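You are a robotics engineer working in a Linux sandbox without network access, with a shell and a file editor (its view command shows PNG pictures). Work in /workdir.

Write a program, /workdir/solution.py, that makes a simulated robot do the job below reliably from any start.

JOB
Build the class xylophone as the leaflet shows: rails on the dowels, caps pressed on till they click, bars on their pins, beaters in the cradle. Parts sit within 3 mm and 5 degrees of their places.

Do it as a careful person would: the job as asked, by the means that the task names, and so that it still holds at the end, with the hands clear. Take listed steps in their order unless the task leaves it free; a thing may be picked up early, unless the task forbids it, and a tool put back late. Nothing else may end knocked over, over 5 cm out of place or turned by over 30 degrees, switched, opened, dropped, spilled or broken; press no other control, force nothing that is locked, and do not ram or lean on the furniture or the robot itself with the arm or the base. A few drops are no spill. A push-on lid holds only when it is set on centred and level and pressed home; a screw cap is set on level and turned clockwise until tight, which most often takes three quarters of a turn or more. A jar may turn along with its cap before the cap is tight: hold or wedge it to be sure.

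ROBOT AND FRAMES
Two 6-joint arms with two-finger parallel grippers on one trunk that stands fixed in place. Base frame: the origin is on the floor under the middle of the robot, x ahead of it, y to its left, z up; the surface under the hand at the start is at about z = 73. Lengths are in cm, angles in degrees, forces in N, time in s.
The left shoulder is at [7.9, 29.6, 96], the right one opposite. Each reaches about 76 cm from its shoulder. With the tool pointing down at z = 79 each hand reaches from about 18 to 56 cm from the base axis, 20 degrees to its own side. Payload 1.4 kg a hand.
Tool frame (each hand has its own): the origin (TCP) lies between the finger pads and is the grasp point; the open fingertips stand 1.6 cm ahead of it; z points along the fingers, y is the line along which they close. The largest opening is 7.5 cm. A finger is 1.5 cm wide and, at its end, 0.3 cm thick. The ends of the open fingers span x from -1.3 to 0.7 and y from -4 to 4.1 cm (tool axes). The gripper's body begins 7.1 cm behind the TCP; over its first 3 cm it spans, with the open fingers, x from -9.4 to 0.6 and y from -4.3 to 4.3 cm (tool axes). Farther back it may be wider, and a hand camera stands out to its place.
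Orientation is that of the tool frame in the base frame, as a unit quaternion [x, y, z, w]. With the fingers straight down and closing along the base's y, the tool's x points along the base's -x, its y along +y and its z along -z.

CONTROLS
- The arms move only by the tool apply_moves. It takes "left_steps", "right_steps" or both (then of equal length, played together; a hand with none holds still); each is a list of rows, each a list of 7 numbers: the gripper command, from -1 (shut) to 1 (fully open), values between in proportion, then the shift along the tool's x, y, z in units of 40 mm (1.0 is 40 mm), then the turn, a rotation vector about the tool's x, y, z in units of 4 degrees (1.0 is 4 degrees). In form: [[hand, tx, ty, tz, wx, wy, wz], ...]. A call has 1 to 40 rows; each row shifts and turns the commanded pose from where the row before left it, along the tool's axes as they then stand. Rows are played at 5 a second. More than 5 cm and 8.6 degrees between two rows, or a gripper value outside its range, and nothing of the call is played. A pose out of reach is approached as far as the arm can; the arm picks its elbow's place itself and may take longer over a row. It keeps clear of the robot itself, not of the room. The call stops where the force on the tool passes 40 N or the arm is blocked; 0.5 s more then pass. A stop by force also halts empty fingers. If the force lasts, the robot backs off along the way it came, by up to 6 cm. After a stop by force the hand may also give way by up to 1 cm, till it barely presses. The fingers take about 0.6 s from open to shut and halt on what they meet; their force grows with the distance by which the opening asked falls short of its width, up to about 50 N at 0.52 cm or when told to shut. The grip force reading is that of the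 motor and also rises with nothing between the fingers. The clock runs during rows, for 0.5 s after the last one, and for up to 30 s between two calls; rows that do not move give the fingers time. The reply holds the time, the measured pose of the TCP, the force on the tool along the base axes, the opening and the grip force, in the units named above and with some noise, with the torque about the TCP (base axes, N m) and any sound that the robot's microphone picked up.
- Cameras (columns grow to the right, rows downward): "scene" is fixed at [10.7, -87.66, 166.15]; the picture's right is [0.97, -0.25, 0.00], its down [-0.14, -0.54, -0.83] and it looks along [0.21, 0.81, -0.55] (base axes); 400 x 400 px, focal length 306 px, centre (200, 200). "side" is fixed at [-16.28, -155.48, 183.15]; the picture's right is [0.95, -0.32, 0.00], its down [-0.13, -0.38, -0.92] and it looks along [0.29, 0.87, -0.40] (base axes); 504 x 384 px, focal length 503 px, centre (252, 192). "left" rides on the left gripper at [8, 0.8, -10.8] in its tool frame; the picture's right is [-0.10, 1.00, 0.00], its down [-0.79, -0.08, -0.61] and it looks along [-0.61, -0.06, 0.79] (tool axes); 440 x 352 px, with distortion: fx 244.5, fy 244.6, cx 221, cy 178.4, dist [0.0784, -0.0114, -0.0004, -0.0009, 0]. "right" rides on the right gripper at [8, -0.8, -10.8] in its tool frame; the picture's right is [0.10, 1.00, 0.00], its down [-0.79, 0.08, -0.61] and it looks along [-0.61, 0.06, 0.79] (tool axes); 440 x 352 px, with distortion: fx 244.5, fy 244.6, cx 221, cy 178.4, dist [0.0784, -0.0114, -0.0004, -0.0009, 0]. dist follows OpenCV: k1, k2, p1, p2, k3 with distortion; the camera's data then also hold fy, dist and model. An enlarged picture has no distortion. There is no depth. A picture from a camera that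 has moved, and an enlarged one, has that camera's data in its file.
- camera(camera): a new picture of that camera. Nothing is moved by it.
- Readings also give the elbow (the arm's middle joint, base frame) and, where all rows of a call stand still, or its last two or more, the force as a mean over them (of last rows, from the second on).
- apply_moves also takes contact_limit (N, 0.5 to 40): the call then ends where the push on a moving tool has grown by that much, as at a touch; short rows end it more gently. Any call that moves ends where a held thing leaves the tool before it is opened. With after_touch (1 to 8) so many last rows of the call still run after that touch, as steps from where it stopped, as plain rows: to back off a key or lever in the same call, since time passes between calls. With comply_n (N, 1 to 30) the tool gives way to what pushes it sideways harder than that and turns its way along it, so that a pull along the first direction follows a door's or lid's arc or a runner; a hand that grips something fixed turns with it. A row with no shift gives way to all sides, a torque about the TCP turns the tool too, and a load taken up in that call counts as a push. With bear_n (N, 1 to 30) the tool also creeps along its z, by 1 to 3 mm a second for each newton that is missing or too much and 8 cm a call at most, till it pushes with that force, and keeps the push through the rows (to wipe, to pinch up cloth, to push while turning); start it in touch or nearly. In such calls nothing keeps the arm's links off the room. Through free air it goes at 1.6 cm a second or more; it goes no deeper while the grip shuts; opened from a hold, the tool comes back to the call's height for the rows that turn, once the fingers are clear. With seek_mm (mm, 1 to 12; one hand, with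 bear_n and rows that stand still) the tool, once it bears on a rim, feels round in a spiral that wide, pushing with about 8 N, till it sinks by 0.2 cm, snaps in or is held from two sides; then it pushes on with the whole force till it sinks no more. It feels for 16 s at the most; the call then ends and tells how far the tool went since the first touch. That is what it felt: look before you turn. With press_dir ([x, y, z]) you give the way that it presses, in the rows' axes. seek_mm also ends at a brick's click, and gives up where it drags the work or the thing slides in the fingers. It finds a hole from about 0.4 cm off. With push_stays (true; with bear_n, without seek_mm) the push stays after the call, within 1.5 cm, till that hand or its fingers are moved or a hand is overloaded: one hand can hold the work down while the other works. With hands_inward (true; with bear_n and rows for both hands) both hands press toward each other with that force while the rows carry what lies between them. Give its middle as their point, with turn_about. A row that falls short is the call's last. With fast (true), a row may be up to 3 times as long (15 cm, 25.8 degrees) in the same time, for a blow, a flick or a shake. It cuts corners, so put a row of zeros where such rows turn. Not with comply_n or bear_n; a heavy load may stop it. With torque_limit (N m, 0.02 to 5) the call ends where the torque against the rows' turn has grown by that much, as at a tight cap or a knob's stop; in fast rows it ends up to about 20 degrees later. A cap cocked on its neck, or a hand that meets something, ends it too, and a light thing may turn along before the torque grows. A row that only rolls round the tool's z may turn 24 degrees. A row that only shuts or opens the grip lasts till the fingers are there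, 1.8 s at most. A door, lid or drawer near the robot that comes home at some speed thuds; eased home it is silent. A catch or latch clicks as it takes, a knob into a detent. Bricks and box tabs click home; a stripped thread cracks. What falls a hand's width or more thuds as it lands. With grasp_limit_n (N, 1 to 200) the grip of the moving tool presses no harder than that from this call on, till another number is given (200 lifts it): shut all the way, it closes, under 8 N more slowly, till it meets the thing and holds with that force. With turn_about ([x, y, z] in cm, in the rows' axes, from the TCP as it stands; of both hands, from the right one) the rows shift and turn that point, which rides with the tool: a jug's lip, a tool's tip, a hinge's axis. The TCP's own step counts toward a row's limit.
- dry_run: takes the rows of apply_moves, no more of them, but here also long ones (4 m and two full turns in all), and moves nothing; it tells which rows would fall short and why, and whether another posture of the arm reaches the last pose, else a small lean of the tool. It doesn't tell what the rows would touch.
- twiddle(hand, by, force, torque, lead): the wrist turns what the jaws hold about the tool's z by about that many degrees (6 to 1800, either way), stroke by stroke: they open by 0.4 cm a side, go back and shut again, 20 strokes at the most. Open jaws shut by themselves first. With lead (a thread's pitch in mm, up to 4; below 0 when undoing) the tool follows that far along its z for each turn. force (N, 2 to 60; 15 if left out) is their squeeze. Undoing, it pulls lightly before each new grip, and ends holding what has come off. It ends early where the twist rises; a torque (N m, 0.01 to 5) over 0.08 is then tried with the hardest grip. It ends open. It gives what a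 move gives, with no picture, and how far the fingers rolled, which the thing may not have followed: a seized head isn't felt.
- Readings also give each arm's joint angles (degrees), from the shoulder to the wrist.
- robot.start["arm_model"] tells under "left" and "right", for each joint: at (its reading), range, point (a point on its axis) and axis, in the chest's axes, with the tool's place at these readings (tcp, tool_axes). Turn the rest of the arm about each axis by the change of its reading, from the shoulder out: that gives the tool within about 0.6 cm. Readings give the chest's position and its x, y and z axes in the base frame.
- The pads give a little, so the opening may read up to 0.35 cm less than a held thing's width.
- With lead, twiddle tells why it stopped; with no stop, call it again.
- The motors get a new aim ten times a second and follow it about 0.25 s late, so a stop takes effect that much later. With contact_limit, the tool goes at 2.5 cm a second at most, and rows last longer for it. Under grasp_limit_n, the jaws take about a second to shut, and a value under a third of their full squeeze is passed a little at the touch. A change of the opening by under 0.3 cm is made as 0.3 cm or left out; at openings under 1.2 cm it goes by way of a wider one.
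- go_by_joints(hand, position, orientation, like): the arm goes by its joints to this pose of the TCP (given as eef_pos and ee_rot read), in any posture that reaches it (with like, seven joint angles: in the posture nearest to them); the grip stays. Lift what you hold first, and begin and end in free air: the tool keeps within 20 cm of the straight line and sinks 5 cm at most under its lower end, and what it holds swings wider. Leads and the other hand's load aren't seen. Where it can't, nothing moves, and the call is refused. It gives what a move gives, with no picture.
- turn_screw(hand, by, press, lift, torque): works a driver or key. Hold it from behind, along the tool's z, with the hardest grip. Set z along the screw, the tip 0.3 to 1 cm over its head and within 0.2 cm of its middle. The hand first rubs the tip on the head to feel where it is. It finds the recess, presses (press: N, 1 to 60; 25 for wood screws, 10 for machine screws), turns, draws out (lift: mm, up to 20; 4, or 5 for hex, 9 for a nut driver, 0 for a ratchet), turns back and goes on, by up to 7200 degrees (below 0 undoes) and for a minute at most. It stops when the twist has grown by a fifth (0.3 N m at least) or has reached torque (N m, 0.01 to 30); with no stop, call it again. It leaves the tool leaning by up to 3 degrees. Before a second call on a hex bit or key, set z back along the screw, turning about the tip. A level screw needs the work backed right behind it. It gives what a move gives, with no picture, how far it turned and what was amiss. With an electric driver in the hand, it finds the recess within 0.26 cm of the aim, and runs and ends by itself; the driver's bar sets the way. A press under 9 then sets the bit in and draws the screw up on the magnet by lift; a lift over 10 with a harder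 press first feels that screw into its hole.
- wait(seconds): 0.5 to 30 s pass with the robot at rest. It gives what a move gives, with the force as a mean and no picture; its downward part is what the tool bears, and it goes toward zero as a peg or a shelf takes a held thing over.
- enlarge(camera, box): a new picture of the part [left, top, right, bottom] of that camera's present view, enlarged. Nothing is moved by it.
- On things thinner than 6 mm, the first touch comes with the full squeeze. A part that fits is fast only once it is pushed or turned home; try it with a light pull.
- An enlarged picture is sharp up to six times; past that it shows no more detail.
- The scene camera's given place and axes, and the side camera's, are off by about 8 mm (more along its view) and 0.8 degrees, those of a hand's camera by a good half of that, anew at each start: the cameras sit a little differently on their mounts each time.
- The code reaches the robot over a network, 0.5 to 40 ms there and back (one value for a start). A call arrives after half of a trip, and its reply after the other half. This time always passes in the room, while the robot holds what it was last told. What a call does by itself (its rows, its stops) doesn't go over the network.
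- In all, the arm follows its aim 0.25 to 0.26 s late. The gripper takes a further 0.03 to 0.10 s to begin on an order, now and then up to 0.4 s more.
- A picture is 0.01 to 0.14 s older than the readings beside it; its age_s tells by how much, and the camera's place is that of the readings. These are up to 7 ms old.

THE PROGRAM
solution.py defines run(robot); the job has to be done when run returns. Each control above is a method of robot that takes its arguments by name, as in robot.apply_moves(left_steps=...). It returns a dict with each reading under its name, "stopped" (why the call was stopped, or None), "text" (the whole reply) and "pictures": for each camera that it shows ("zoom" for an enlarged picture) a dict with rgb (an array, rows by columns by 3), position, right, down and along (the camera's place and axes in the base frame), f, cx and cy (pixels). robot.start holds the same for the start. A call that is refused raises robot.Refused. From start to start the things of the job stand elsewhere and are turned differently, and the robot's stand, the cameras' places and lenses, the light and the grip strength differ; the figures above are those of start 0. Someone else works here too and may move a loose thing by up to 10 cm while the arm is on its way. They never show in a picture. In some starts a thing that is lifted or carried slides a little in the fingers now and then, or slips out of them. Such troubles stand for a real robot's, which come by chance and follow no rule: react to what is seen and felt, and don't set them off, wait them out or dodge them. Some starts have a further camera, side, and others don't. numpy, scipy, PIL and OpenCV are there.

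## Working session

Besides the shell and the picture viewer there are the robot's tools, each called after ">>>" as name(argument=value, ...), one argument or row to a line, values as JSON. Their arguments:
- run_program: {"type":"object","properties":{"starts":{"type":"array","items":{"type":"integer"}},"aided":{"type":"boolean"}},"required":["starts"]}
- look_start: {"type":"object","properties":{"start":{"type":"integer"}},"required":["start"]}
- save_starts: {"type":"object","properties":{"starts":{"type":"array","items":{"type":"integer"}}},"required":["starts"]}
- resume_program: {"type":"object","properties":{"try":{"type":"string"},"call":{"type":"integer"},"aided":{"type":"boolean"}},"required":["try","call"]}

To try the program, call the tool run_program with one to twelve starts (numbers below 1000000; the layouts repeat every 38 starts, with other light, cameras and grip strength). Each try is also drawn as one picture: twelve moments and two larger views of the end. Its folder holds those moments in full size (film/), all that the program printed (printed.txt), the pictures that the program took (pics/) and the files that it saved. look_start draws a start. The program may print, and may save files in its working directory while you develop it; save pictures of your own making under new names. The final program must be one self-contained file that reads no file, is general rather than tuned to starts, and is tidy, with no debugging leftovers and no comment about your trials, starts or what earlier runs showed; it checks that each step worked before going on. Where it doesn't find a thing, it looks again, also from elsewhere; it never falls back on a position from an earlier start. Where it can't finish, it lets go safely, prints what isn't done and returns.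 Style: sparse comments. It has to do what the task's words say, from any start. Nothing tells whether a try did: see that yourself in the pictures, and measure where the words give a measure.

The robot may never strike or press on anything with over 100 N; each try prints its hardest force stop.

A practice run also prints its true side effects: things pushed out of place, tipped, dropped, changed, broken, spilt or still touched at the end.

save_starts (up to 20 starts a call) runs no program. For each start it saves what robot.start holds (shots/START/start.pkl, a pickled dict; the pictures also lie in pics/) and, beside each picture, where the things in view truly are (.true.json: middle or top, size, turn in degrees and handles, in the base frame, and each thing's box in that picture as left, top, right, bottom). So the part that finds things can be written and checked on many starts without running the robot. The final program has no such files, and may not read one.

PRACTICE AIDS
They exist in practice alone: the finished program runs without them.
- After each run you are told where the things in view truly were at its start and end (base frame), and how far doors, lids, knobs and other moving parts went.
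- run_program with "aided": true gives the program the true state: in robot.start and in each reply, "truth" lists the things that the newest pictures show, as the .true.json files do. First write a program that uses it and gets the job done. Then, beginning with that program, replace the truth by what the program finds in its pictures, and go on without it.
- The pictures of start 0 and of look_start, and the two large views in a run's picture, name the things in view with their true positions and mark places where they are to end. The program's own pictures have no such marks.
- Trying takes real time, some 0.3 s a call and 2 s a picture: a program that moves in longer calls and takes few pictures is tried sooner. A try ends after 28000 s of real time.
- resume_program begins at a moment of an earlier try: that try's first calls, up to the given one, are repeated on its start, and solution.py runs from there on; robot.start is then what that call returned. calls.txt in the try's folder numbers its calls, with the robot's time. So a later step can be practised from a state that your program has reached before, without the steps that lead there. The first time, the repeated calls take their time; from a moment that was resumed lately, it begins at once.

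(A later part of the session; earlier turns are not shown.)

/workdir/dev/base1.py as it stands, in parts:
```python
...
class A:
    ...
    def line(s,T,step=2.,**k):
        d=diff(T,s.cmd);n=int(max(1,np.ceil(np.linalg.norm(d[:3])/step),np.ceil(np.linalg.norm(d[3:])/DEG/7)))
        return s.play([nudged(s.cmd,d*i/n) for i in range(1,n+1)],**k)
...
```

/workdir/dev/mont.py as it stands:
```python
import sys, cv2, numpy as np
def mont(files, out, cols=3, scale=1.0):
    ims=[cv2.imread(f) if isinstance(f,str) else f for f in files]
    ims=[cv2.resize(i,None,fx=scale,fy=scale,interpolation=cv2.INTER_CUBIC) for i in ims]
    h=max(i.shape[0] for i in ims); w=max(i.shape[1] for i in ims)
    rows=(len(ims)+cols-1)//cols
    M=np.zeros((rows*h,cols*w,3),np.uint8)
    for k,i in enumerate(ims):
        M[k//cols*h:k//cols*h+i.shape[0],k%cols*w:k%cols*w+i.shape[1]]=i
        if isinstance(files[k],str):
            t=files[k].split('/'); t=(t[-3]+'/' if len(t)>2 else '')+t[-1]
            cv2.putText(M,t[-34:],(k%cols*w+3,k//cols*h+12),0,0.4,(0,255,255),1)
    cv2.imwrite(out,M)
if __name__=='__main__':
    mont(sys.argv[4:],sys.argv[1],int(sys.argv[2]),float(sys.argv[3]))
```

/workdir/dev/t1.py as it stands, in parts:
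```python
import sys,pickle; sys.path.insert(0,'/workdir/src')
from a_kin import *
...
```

>>> run_program(
  starts=[0],
)

```text
start 0: the program ran to its end; ended at 176 s after 283 calls; force stops 0; side effects: none; picture: runs/007_start0/film.png
truly, at the start (base frame, cm): pinned felt rail middle [22.5, 14.3, 75.6], turned 98.0 degrees; pinned felt rail middle [29.3, -1.0, 75.7], turned -90.0 degrees; red note bar middle [46.7, -26.6, 74.7], turned -90.0 degrees; orange note bar middle [46.7, 29.5, 74.7], turned -90.0 degrees; yellow note bar middle [46.7, -36.4, 74.7], turned -90.0 degrees; green note bar middle [46.7, 19.7, 74.7], turned -90.0 degrees; teal note bar middle [46.7, -21.7, 74.7], turned -90.0 degrees; blue note bar middle [47.9, 33.9, 74.7], turned 93.0 degrees; purple note bar middle [46.7, -31.5, 74.7], turned -90.0 degrees; pink note bar middle [45.1, 24.3, 74.7], turned 84.0 degrees; xylophone beater middle [44.9, 39.2, 76.1], turned 91.0 degrees; xylophone beater middle [44.8, -41.2, 76.1], turned 91.0 degrees; black dowel cap middle [30.7, 23.9, 75.0], turned 81.0 degrees; black dowel cap middle [29.4, 27.0, 75.0], turned -72.0 degrees; black dowel cap middle [28.0, -26.1, 75.0], turned 169.0 degrees; black dowel cap middle [33.0, -37.4, 75.0], turned 25.0 degrees
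truly, at the end (base frame, cm): pinned felt rail middle [22.5, 14.3, 75.6], turned 98.0 degrees; pinned felt rail middle [29.3, -1.0, 75.7], turned -90.0 degrees; red note bar middle [46.7, -26.6, 74.7], turned -90.0 degrees; orange note bar middle [46.7, 29.5, 74.7], turned -90.0 degrees; yellow note bar middle [46.7, -36.4, 74.7], turned -90.0 degrees; green note bar middle [46.7, 19.7, 74.7], turned -90.0 degrees; teal note bar middle [46.7, -21.7, 74.7], turned -90.0 degrees; blue note bar middle [47.9, 33.9, 74.7], turned 93.0 degrees; purple note bar middle [46.7, -31.5, 74.7], turned -90.0 degrees; pink note bar middle [45.1, 24.3, 74.7], turned 84.0 degrees; xylophone beater middle [44.9, 39.2, 76.1], turned 91.0 degrees; xylophone beater middle [44.8, -41.2, 76.1], turned 91.0 degrees; black dowel cap middle [30.7, 23.9, 75.0], turned 81.0 degrees; black dowel cap middle [29.4, 27.0, 75.0], turned -72.0 degrees; black dowel cap middle [33.0, -37.4, 75.0], turned 25.0 degrees; black power plug middle [59.0, -28.0, 73.6], turned 0.0 degrees
7. ]
 right t=32.3 [43.62 -9.2  91.18] err [-0.14 -0.66  0.62  0.22 -0.3  -0.32] F [ 1.3 -0.1  0.7] gap 7.5
 right t=34.0 [ 45.8  -10.87  87.57] err [ 0.45  0.81 -0.38  0.33  0.79  0.62] F [4.  3.7 0.6] gap 7.5
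 right t=36.1 [37.97 -7.36 90.14] err [-0.36 -0.84  1.01 -0.55  0.35  0.23] F [-4.6 -4.8 -1.2] gap 7.5
 right t=38.1 [ 41.72 -16.86  89.5 ] err [ 0.37  0.42  0.59 -0.59  0.22  0.51] F [3.4 3.  0.3] gap 7.5
 right t=39.6 [43.65 -9.61 88.17] err [-0.4  -0.7   0.72  0.5   0.42  0.41] F [-4.6 -3.7 -0.1] gap 7.5
 right t=42.3 [ 45.73 -15.68  85.58] err [ 0.37  0.93 -0.58  0.58 -0.49 -0.77] F [ 4.9  0.9 -0.7] gap 7.5
 right t=44.4 [37.8  -1.07 86.13] err [-0.06 -0.83  1.09 -0.79 -0.31 -0.54] F [-4.1 -3.2 -0.6] gap 7.5
 right t=45.9 [32.31 -3.18 89.62] err [-0.33  0.76 -0.35 -0.28  0.5  -0.79] F [3.9 3.1 0.2] gap 7.5
 right t=48.4 [ 39.81 -22.99  93.36] err [ 0.21  1.15 -0.02  0.13  0.46  0.44] F [ 0.1  0.  -2.6] gap 7.5
 right t=51.4 [47.77  2.78 90.06] err [-0.13 -0.23  0.08  0.58 -0.15 -0.1 ] F [-5.5 -4.4 -1.4] gap 7.5
 right t=54.5 [35.1  -6.12 83.61] err [-0.22  0.59  0.06 -0.61  0.31  0.32] F [-0.9 -0.8 -0.1] gap 7.5
 right t=56.8 [ 29.88 -10.81  89.74] err [ 0.22  0.41  0.07 -0.43 -0.25 -0.42] F [ 1.4  1.4 -1.2] gap 7.5
unreachable [43.9  3.  97. ]
 left t=63.7 [43.52  7.2  91.25] err [ 0.17 -0.67  0.49  0.59  0.57  0.19] F [-7.9  5.7 -1.4] gap 7.5
 left t=65.3 [45.68  8.83 87.71] err [-0.51  0.54 -0.33  0.57 -0.63 -0.5 ] F [ 4.2 -4.3  0.5] gap 7.5
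 left t=67.4 [38.03  5.27 90.17] err [ 0.31 -0.75  0.82 -0.53 -0.4  -0.54] F [-5.3  5.5 -2.6] gap 7.5
 left t=69.5 [41.87 14.87 89.71] err [-0.29  0.96 -0.74  0.54 -0.28 -0.27] F [ 2.  -1.5  0. ] gap 7.5
 left t=71.0 [43.81  7.39 88.25] err [ 0.12 -0.51  0.27  0.47 -0.69 -0.22] F [-5.7  4.3 -1.3] gap 7.5
 left t=73.7 [45.67 13.81 85.63] err [-0.25  0.62 -0.23  0.41  0.35  0.41] F [ 1.4 -1.2 -0.6] gap 7.5
 left t=75.7 [38.02 -0.91 86.33] err [ 0.32 -0.6   0.29 -0.21  0.47  0.56] F [-4.5  5.2 -0.6] gap 7.5
 left t=77.2 [32.46  0.95 89.57] err [ 0.24  1.28 -1.14 -0.08 -0.57  0.36] F [ 4.5 -3.2  0. ] gap 7.5
 left t=79.7 [40.2  20.96 93.51] err [-0.29  0.74 -0.03 -0.75 -0.83 -0.41] F [ 3.6 -1.5  0.4] gap 7.5
 left t=82.8 [47.52 -4.66 90.21] err [ 0.1  -0.84  0.69  0.76  0.27 -0.25] F [-6.9  7.1 -1.8] gap 7.5
 left t=85.9 [35.18  4.02 83.63] err [ 0.11  0.91 -0.52 -0.24 -0.56 -0.58] F [ 3.2 -3.1 -1. ] gap 7.5
 left t=88.2 [29.89  8.65 89.55] err [-0.29  0.59  0.2  -0.94  0.43  0.25] F [ 1.5 -0.7 -1.3] gap 7.5
```

```bash
cd /workdir; d=$(ls -d runs/* | tail -1); cat > dev/sv.py <<'E'
import pickle,sys,cv2
sys.path.insert(0,'/workdir/dev')
from mont import mont
D=pickle.load(open(sys.argv[1]+'/survey.pkl','rb'))['pics']
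sel=eval('lambda i,P:'+sys.argv[2])
ims=[]
for i,P in enumerate(D):
    if sel(i,P):
        im=P['rgb'][:,:,::-1].copy(); cv2.putText(im,'%d %s'%(i,P['tag']),(3,12),0,.45,(0,255,255),1); ims.append(im)
mont(ims,sys.argv[3],int(sys.argv[4]),float(sys.argv[5]))
E
python3 dev/sv.py $d "P['tag']=='hand'" tmp/a.png 2 2;python3 dev/sv.py $d "P['tag'][:3]=='box' and P['box'][2]-P['box'][0]>400" tmp/b.png 5 0.85; python3 dev/sv.py $d "P['tag']=='leaf'" tmp/c.png 5 0.7
```

```text
(no output)
```

View /workdir/tmp/a.png

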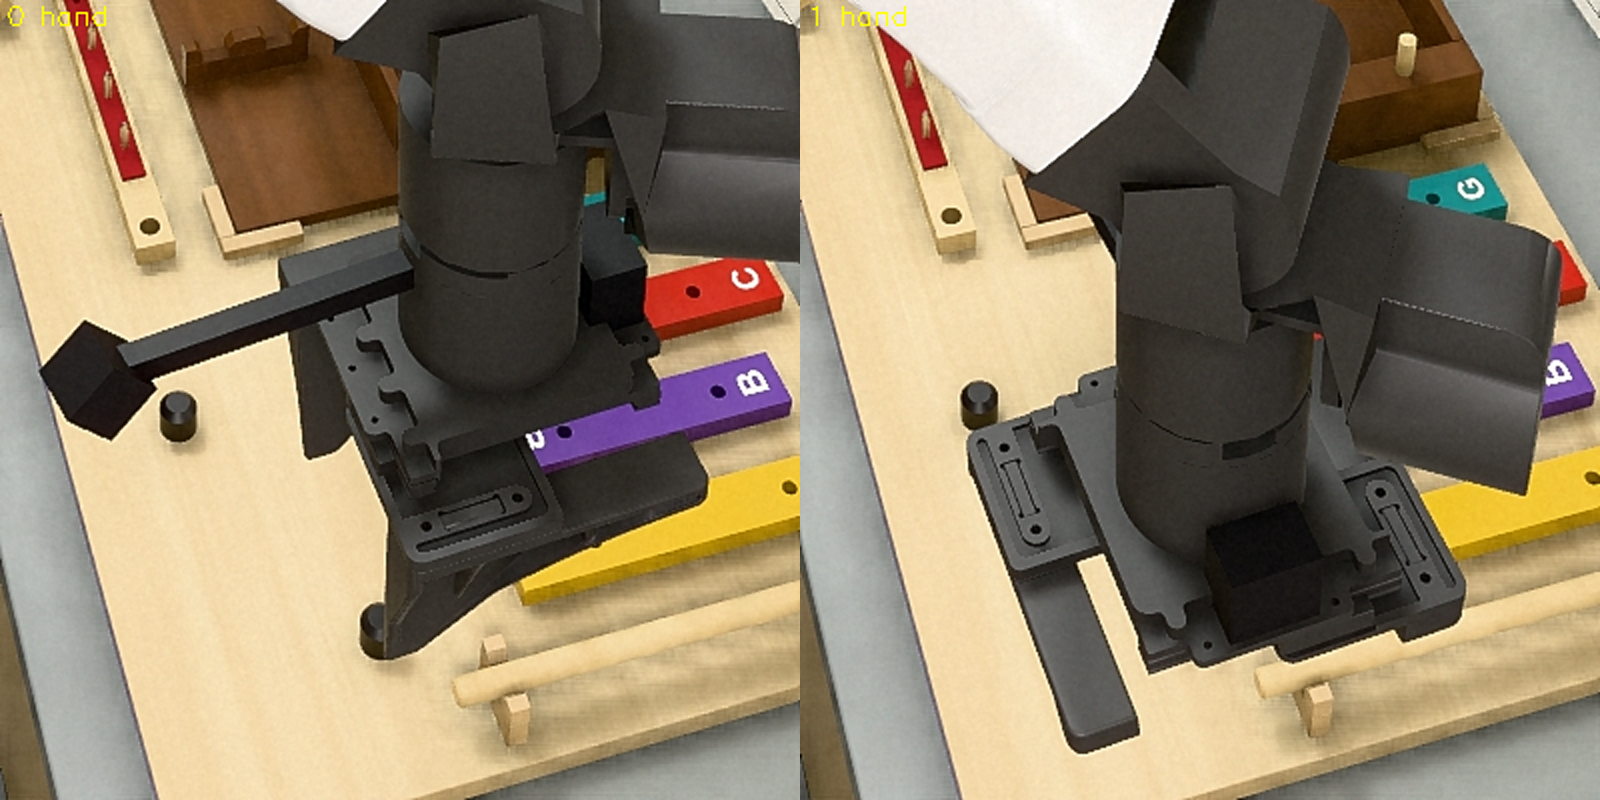

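View /workdir/tmp/b.png

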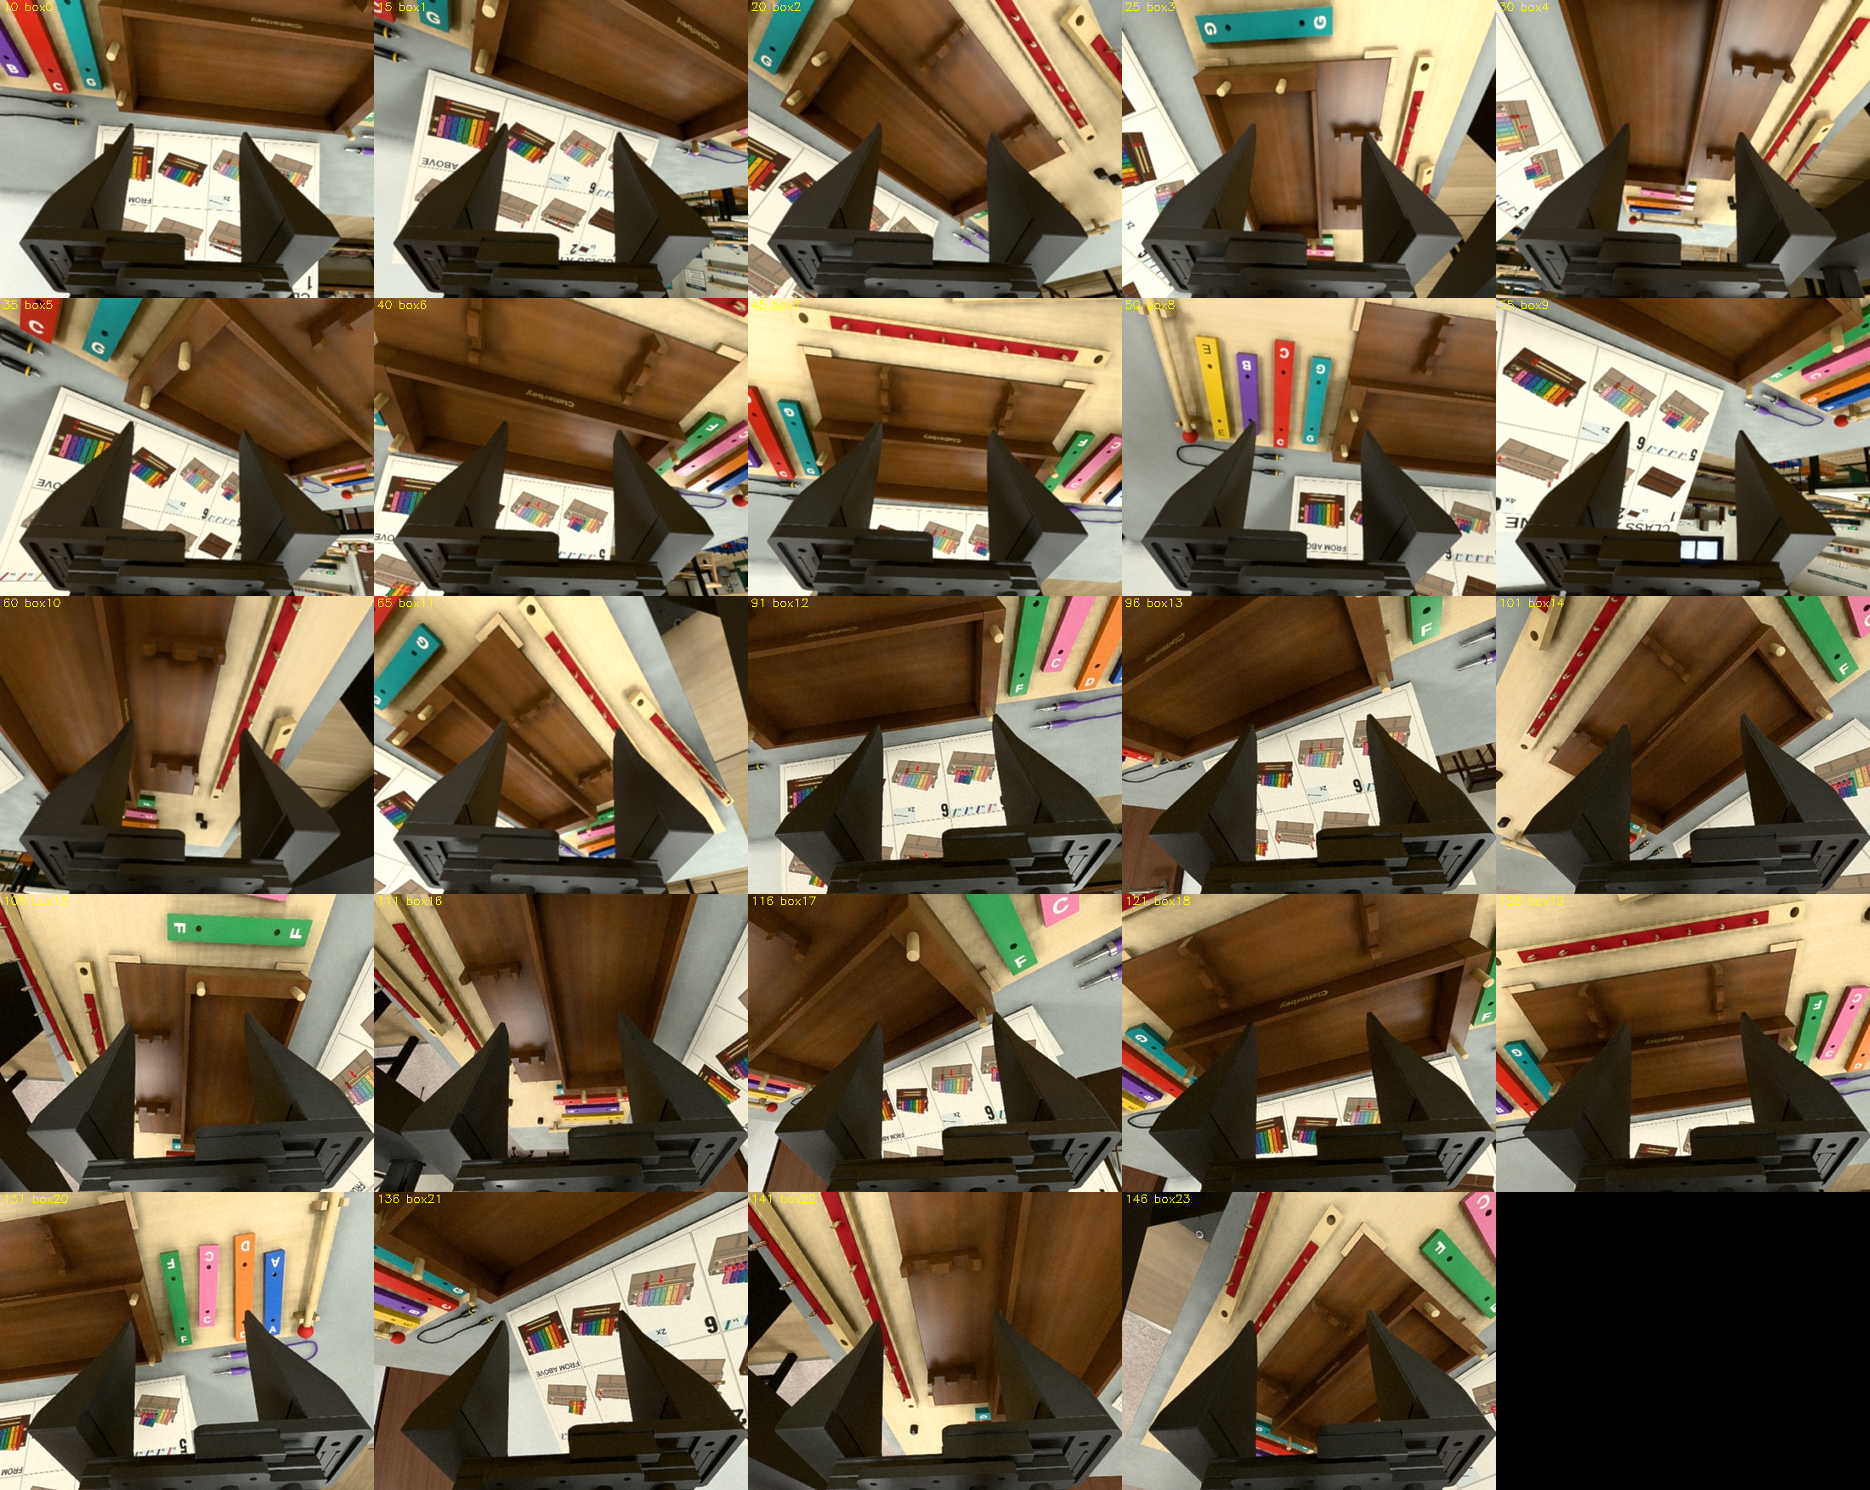

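View /workdir/tmp/c.png

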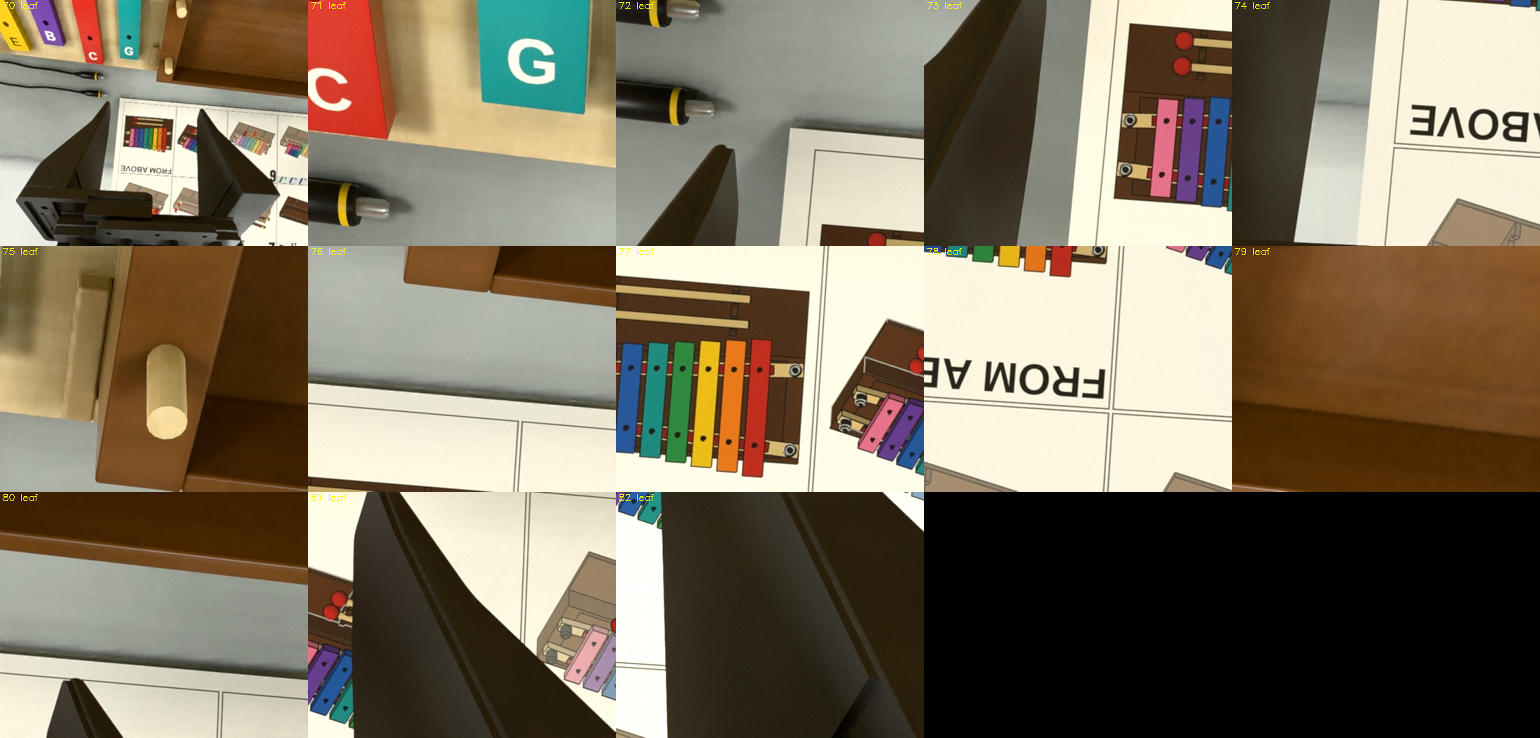

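```bash
cd /workdir; cat > dev/util.py <<'E'
import sys,pickle,cv2,numpy as np
sys.path.insert(0,'/workdir/dev'); sys.path.insert(0,'/workdir/src')
np.set_printoptions(precision=3,suppress=True,linewidth=170)
from mont import mont
def stitch(Ps,f,box=None):
    """virtual pinhole picture from tiles of one camera pose; box in normalised coords"""
    if box is None:
        b=np.array([[-P['cx']/P['f'],-P['cy']/P['f'],(P['rgb'].shape[1]-P['cx'])/P['f'],(P['rgb'].shape[0]-P['cy'])/P['f']] for P in Ps])
        box=[b[:,0].min(),b[:,1].min(),b[:,2].max(),b[:,3].max()]
    W,H=int((box[2]-box[0])*f),int((box[3]-box[1])*f);cx,cy=-box[0]*f,-box[1]*f
    out=np.zeros((H,W,3),np.uint8)
    for P in sorted(Ps,key=lambda P:P['f']):
        s=f/P['f'];M=np.array([[s,0,cx-s*P['cx']+(s-1)*.5],[0,s,cy-s*P['cy']+(s-1)*.5]])
        w=cv2.warpAffine(P['rgb'],M,(W,H),flags=cv2.INTER_CUBIC);m=cv2.warpAffine(np.full(P['rgb'].shape[:2],255,np.uint8),M,(W,H))==255
        out[m]=w[m]
    Q=dict(Ps[0]);Q.update(rgb=out,f=f,cx=cx,cy=cy);return Q
def grid(im,step=50):
    im=im.copy()
    for x in range(0,im.shape[1],step): cv2.line(im,(x,0),(x,6),(0,255,255),1);cv2.putText(im,str(x),(x+2,16),0,.35,(0,255,255),1)
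    for y in range(0,im.shape[0],step): cv2.line(im,(0,y),(6,y),(0,255,255),1);cv2.putText(im,str(y),(8,y+4),0,.35,(0,255,255),1)
    return im
E
cat > dev/t2.py <<'E'
from util import *
D=pickle.load(open('runs/007_start0/survey.pkl','rb'))['pics']
Q=stitch([D[73],D[77],D[78],D[74]],2800);im=Q['rgb'][:,:,::-1]
cv2.imwrite('tmp/leaf.png',im)
g=im.astype(int);m=((g.sum(2)<330)&(g[...,2]>g[...,0]+15)).astype(np.uint8)
cv2.imwrite('tmp/a.png',grid(im[:750,400:1500]))
E
PYTHONPATH=dev python3 dev/t2.py
```

```text
Traceback (most recent call last):
  File "/workdir/dev/t2.py", line 1, in <module>
    from util import *
  File "/workdir/dev/util.py", line 1, in <module>
    import sys,pickle,cv2,numpy as np
ModuleNotFoundError: No module named 'cv2'
```

View /workdir/tmp/a.png

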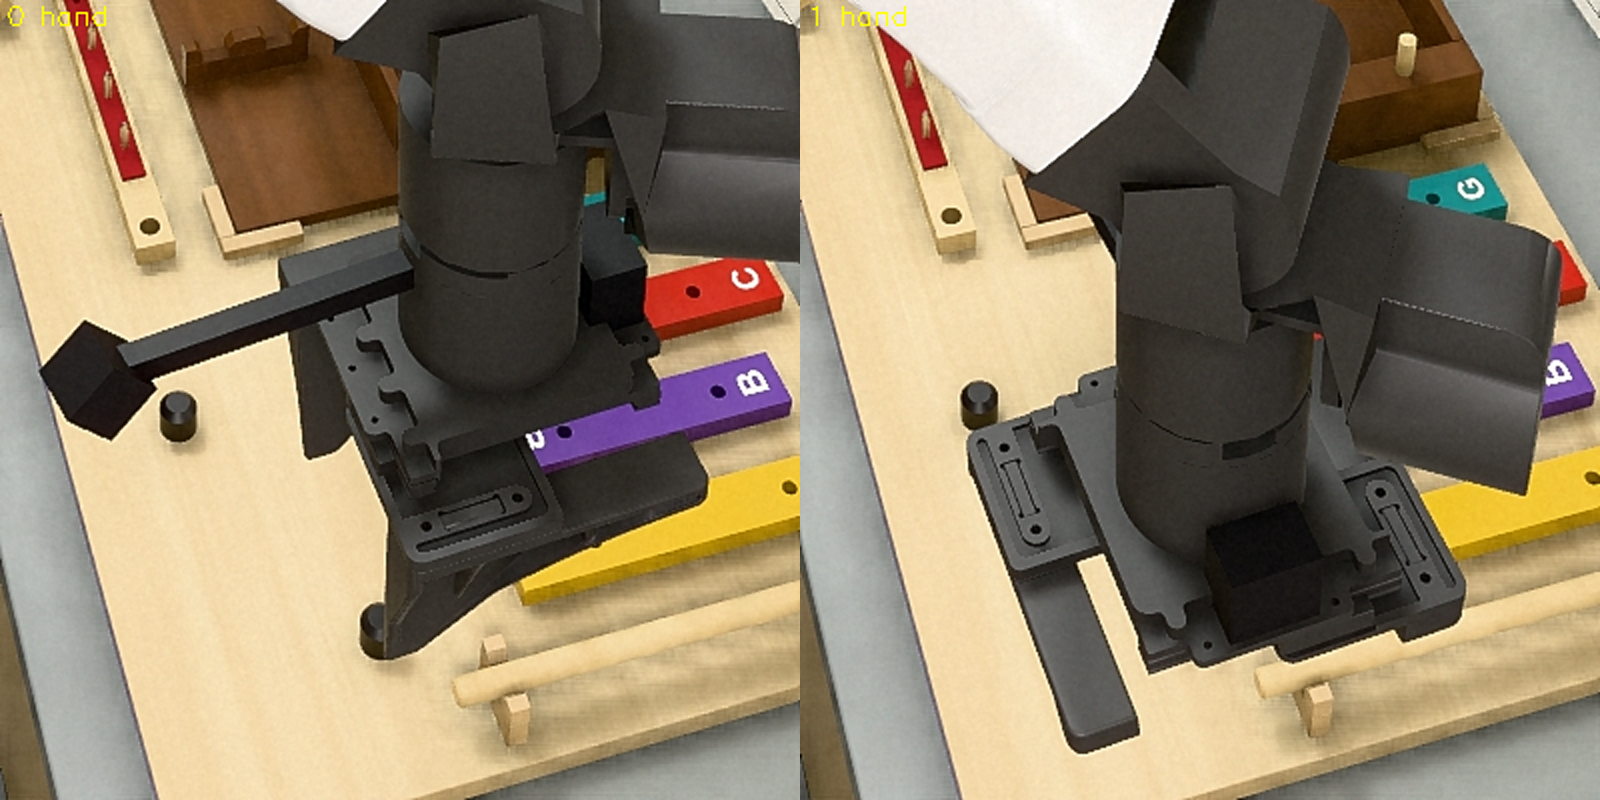

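```bash
cd /workdir; python3 dev/t2.py
```

```text
(no output)
```

View /workdir/tmp/a.png

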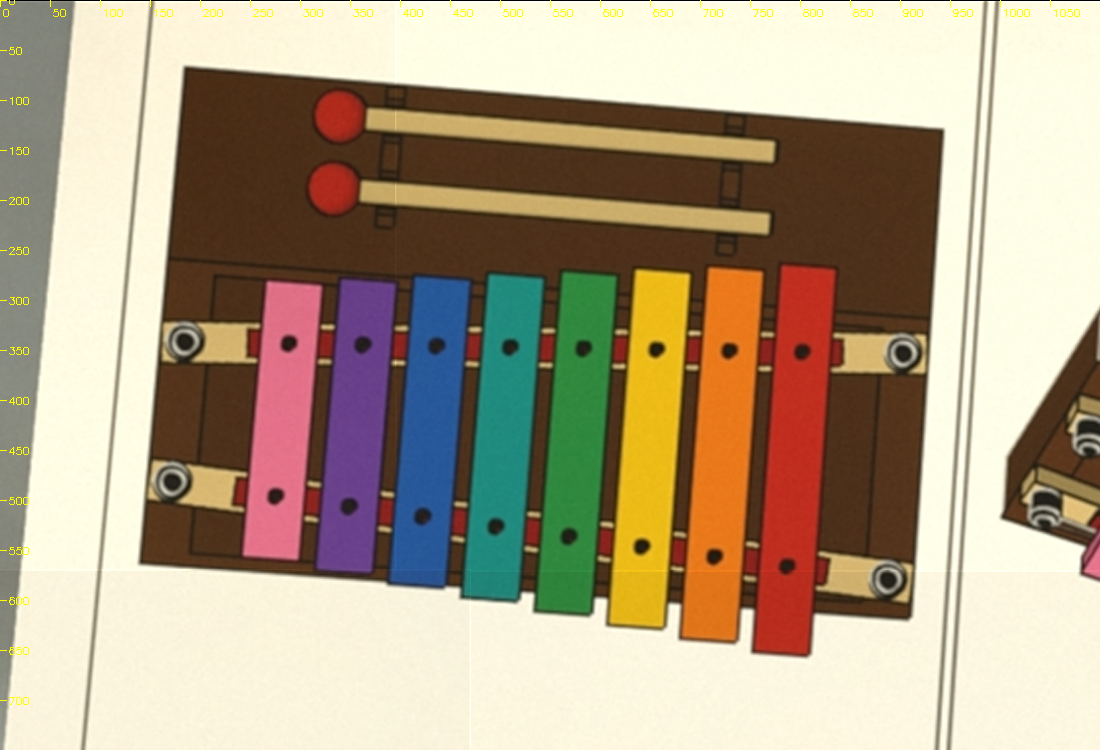

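```bash
cd /workdir; cat > dev/t3.py <<'E'
from util import *
from scipy import ndimage
im=cv2.imread('tmp/leaf.png')[:750,400:1500].astype(float)
g=im.mean(2)
def line(p,q,ts):
    p,q=np.array(p,float),np.array(q,float);d=(q-p)/np.linalg.norm(q-p);n=np.array([d[1],-d[0]]);P=[]
    for t in ts:
        c=p+(q-p)*t;s=np.arange(-8,8.01,.25);v=ndimage.map_coordinates(g,[c[1]+s*n[1],c[0]+s*n[0]],order=1)
        k=np.argmax(np.abs(np.gradient(ndimage.gaussian_filter1d(v,3))));P.append(c+s[k]*n)
    P=np.array(P);m=P.mean(0);u=np.linalg.svd(P-m)[2];return np.r_[u[1],-u[1]@m]
C=[(184,66),(944,129),(911,619),(139,564)]
L=[line(C[0],C[1],np.linspace(.05,.95,30)),line(C[1],C[2],np.r_[np.linspace(.05,.38,10),np.linspace(.55,.85,10)]),line(C[2],C[3],np.r_[np.linspace(.02,.11,8),np.linspace(.89,.98,8)]),line(C[3],C[0],np.r_[np.linspace(.25,.38,8),np.linspace(.55,.95,10)])]
c=np.array([np.cross(L[i-1],L[i]) for i in range(4)]);c=c[:,:2]/c[:,2:];print(c)
e=0.05
W=np.array([(-10.8-e,-16.75-e),(-10.8-e,16.75+e),(10.8+e,16.75+e),(10.8+e,-16.75-e)])
H=cv2.getPerspectiveTransform(c.astype('f'),W.astype('f'))
S=np.array([[0,-40,720],[-40,0,600],[0,0,1.]])
R=cv2.warpPerspective(im,S@H,(1440,1080),flags=cv2.INTER_CUBIC).clip(0,255)
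cv2.imwrite('tmp/a.png',R.astype(np.uint8))
def blobs(m,lo,hi):
    n,lab,st,ce=cv2.connectedComponentsWithStats(m.astype(np.uint8))
    for i in range(1,n):
        if lo<st[i,4]<hi: print('  X %.2f Y %.2f  | X %.2f..%.2f Y %.2f..%.2f'%((600-ce[i,1])/40,(720-ce[i,0])/40,(600-st[i,1]-st[i,3]+.5)/40,(600-st[i,1]+.5)/40,(720-st[i,0]-st[i,2]+.5)/40,(720-st[i,0]+.5)/40))
print('holes');blobs(cv2.morphologyEx((R.max(2)<60).astype(np.uint8),cv2.MORPH_OPEN,np.ones((11,11))),300,1200)
print('red');blobs((R[...,2]>130)&(R[...,1]<70)&(R[...,0]<60),400,90000)
print('wood');blobs((R[...,2]>150)&(R[...,1]>120)&(R[...,0]<150)&(R[...,0]>70),3000,90000)
print('ring');blobs((R.min(2)>130)&(R.max(2)-R.min(2)<40),100,3000)
E
python3 dev/t3.py
```

```text
[[183.611  65.564]
 [943.775 128.682]
 [911.236 620.26 ]
 [138.364 563.776]]
holes
  X 9.16 Y 15.64  | X 8.86..9.46 Y 15.34..15.94
  X 8.30 Y 1.56  | X 8.01..8.59 Y 1.29..1.84
  X 8.11 Y -1.64  | X 7.84..8.39 Y -1.91..-1.36
  X 7.90 Y -4.83  | X 7.64..8.16 Y -5.09..-4.56
  X 7.71 Y -8.03  | X 7.44..7.99 Y -8.29..-7.76
  X 7.23 Y -15.69  | X 6.94..7.54 Y -15.99..-15.39
  X 1.16 Y -15.69  | X 0.86..1.46 Y -15.99..-15.39
  X 0.68 Y -8.04  | X 0.41..0.96 Y -8.31..-7.76
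  X 0.48 Y -4.83  | X 0.24..0.74 Y -5.09..-4.56
  X 0.28 Y -1.64  | X 0.01..0.56 Y -1.91..-1.36
  X 0.09 Y 1.57  | X -0.19..0.39 Y 1.31..1.84
  X -0.77 Y 15.65  | X -1.06..-0.46 Y 15.36..15.94
  X -2.30 Y -7.16  | X -2.46..-2.14 Y -7.46..-6.86
  X -2.31 Y -7.91  | X -2.49..-2.14 Y -8.24..-7.56
  X -2.31 Y -8.71  | X -2.49..-2.14 Y -9.04..-8.36
red
  X 4.17 Y 11.19  | X -4.24..12.64 Y 9.96..12.41
  X 8.82 Y 9.58  | X 8.39..9.24 Y 9.41..9.76
  X 8.62 Y 6.39  | X 8.19..9.06 Y 6.21..6.56
  X 8.41 Y 3.19  | X 7.99..8.84 Y 3.01..3.36
  X 8.22 Y -0.02  | X 7.79..8.66 Y -0.19..0.16
  X 8.03 Y -3.22  | X 7.59..8.46 Y -3.39..-3.04
  X 7.83 Y -6.41  | X 7.39..8.26 Y -6.59..-6.24
  X 7.63 Y -9.61  | X 7.19..8.06 Y -9.81..-9.41
  X 0.80 Y -9.61  | X 0.39..1.24 Y -9.79..-9.41
  X 0.60 Y -6.44  | X 0.16..1.06 Y -6.64..-6.24
  X 0.40 Y -3.21  | X -0.04..0.84 Y -3.39..-3.04
  X 0.22 Y -0.00  | X -0.24..0.66 Y -0.19..0.16
  X 0.02 Y 3.18  | X -0.41..0.44 Y 3.01..3.36
  X -0.17 Y 6.39  | X -0.61..0.26 Y 6.21..6.56
  X -0.39 Y 9.60  | X -0.81..0.04 Y 9.41..9.79
  X -6.03 Y -9.90  | X -7.06..-4.99 Y -10.89..-8.91
  X -9.24 Y -9.90  | X -10.26..-8.19 Y -10.89..-8.91
wood
  X 9.05 Y 13.98  | X 8.16..9.96 Y 12.54..15.91
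  X 7.37 Y -13.95  | X 6.46..8.26 Y -15.31..-12.54
  X 1.07 Y -13.95  | X 0.14..1.96 Y -15.24..-12.54
  X -0.67 Y 13.99  | X -1.61..0.26 Y 12.51..16.06
  X -6.00 Y 0.31  | X -6.46..-5.54 Y -8.66..9.29
  X -9.22 Y 0.31  | X -9.66..-8.76 Y -8.69..9.31
ring
  X 9.13 Y 15.64  | X 8.64..9.74 Y 15.14..16.21
  X 8.42 Y 15.56  | X 8.34..8.54 Y 15.21..15.96
  X 7.23 Y -15.69  | X 6.69..7.81 Y -16.24..-15.11
  X 6.49 Y -15.71  | X 6.39..6.61 Y -16.11..-15.29
  X 1.15 Y -15.68  | X 0.64..1.71 Y -16.21..-15.11
  X 0.42 Y -15.75  | X 0.34..0.54 Y -16.16..-15.36
  X -0.78 Y 15.65  | X -1.31..-0.19 Y 15.11..16.24
  X -1.52 Y 15.56  | X -1.61..-1.36 Y 15.14..16.01
```

View /workdir/tmp/a.png

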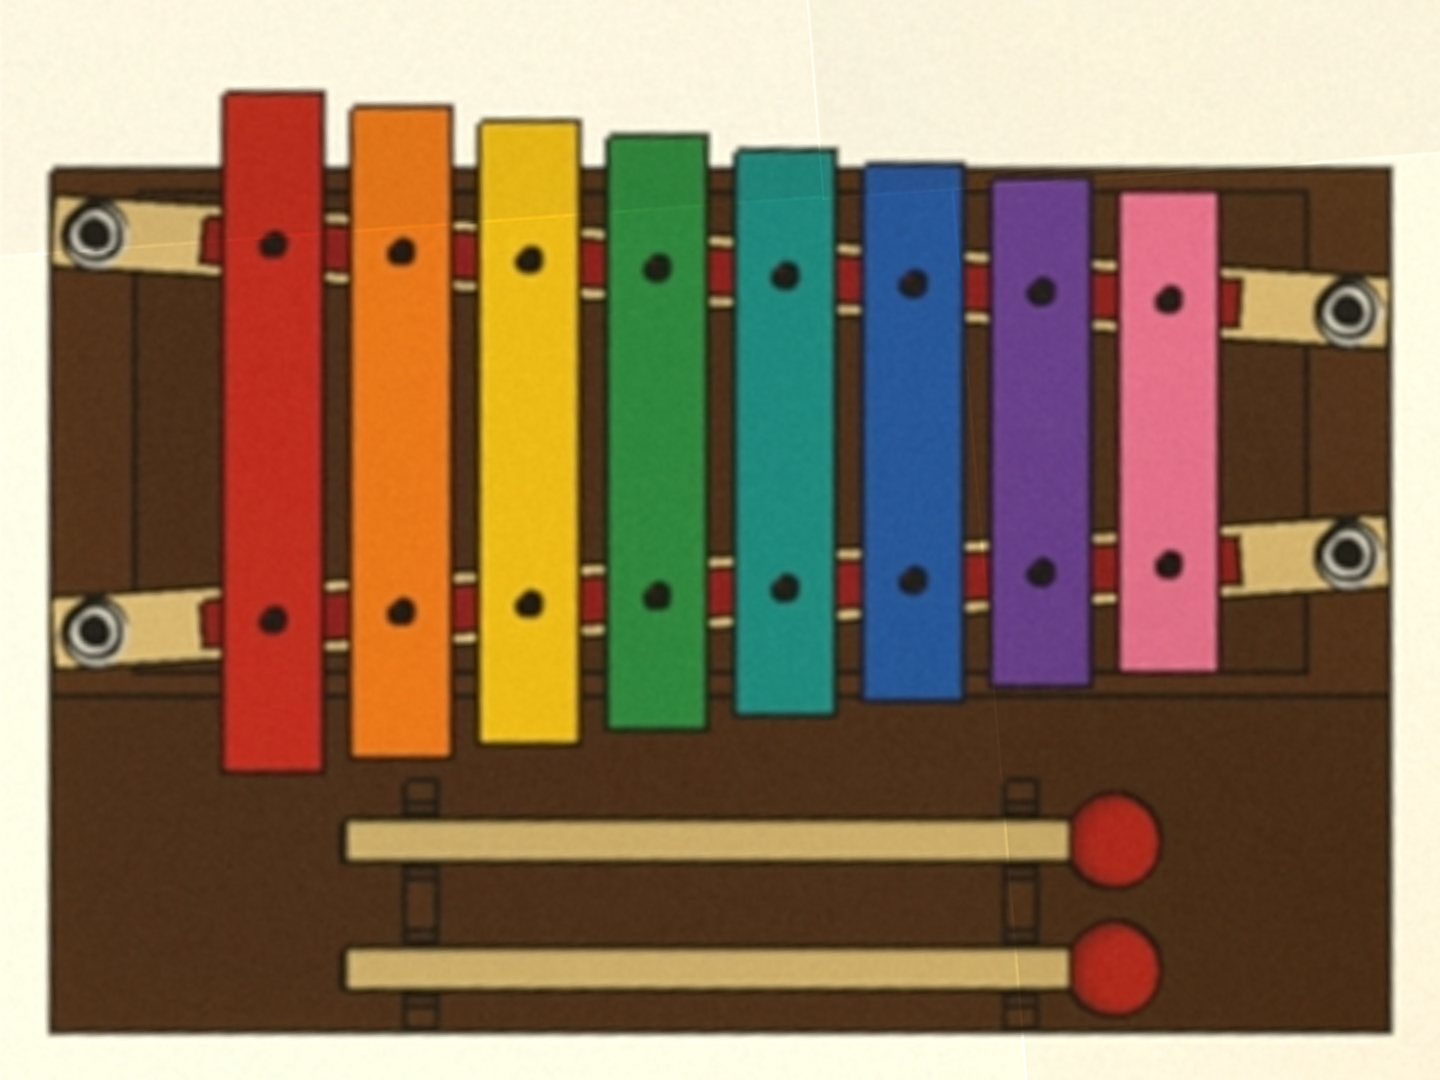

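```bash
cd /workdir; cat > dev/t4.py <<'E'
from util import *
D=pickle.load(open('runs/007_start0/survey.pkl','rb'))['pics']
F=[P for P in D if P['tag']=='finger'];print([(P['gap'],P['f'],P['cx'],P['cy']) for P in F])
g=lambda P,s:grid(cv2.resize((255*(P['rgb'][:,:,::-1]/255)**.5).astype(np.uint8),None,fx=s,fy=s,interpolation=cv2.INTER_CUBIC))
mont([g(F[i],2) for i in (0,4,3,7)],'tmp/a.png',2)
E
python3 dev/t4.py
```

```text
[(7.5, 252.3, 220.4, 177.4), (7.5, 568.6, 221.9, 180.6), (3.81, 252.3, 220.4, 177.4), (3.81, 770.6, 222.8, 244.8), (2.49, 252.3, 220.4, 177.4), (2.49, 874.4, 223.2, 277.8), (0.0, 252.3, 220.4, 177.4), (0.0, 1198.4, 224.7, 381.2), (7.5, 252.3, 220.4, 177.4), (7.5, 568.6, 221.9, 180.6), (3.81, 252.3, 220.4, 177.4), (3.81, 770.6, 222.8, 244.8), (2.49, 252.3, 220.4, 177.4), (2.49, 874.4, 223.2, 277.8), (0.0, 252.3, 220.4, 177.4), (0.0, 1198.4, 224.7, 381.2)]
```

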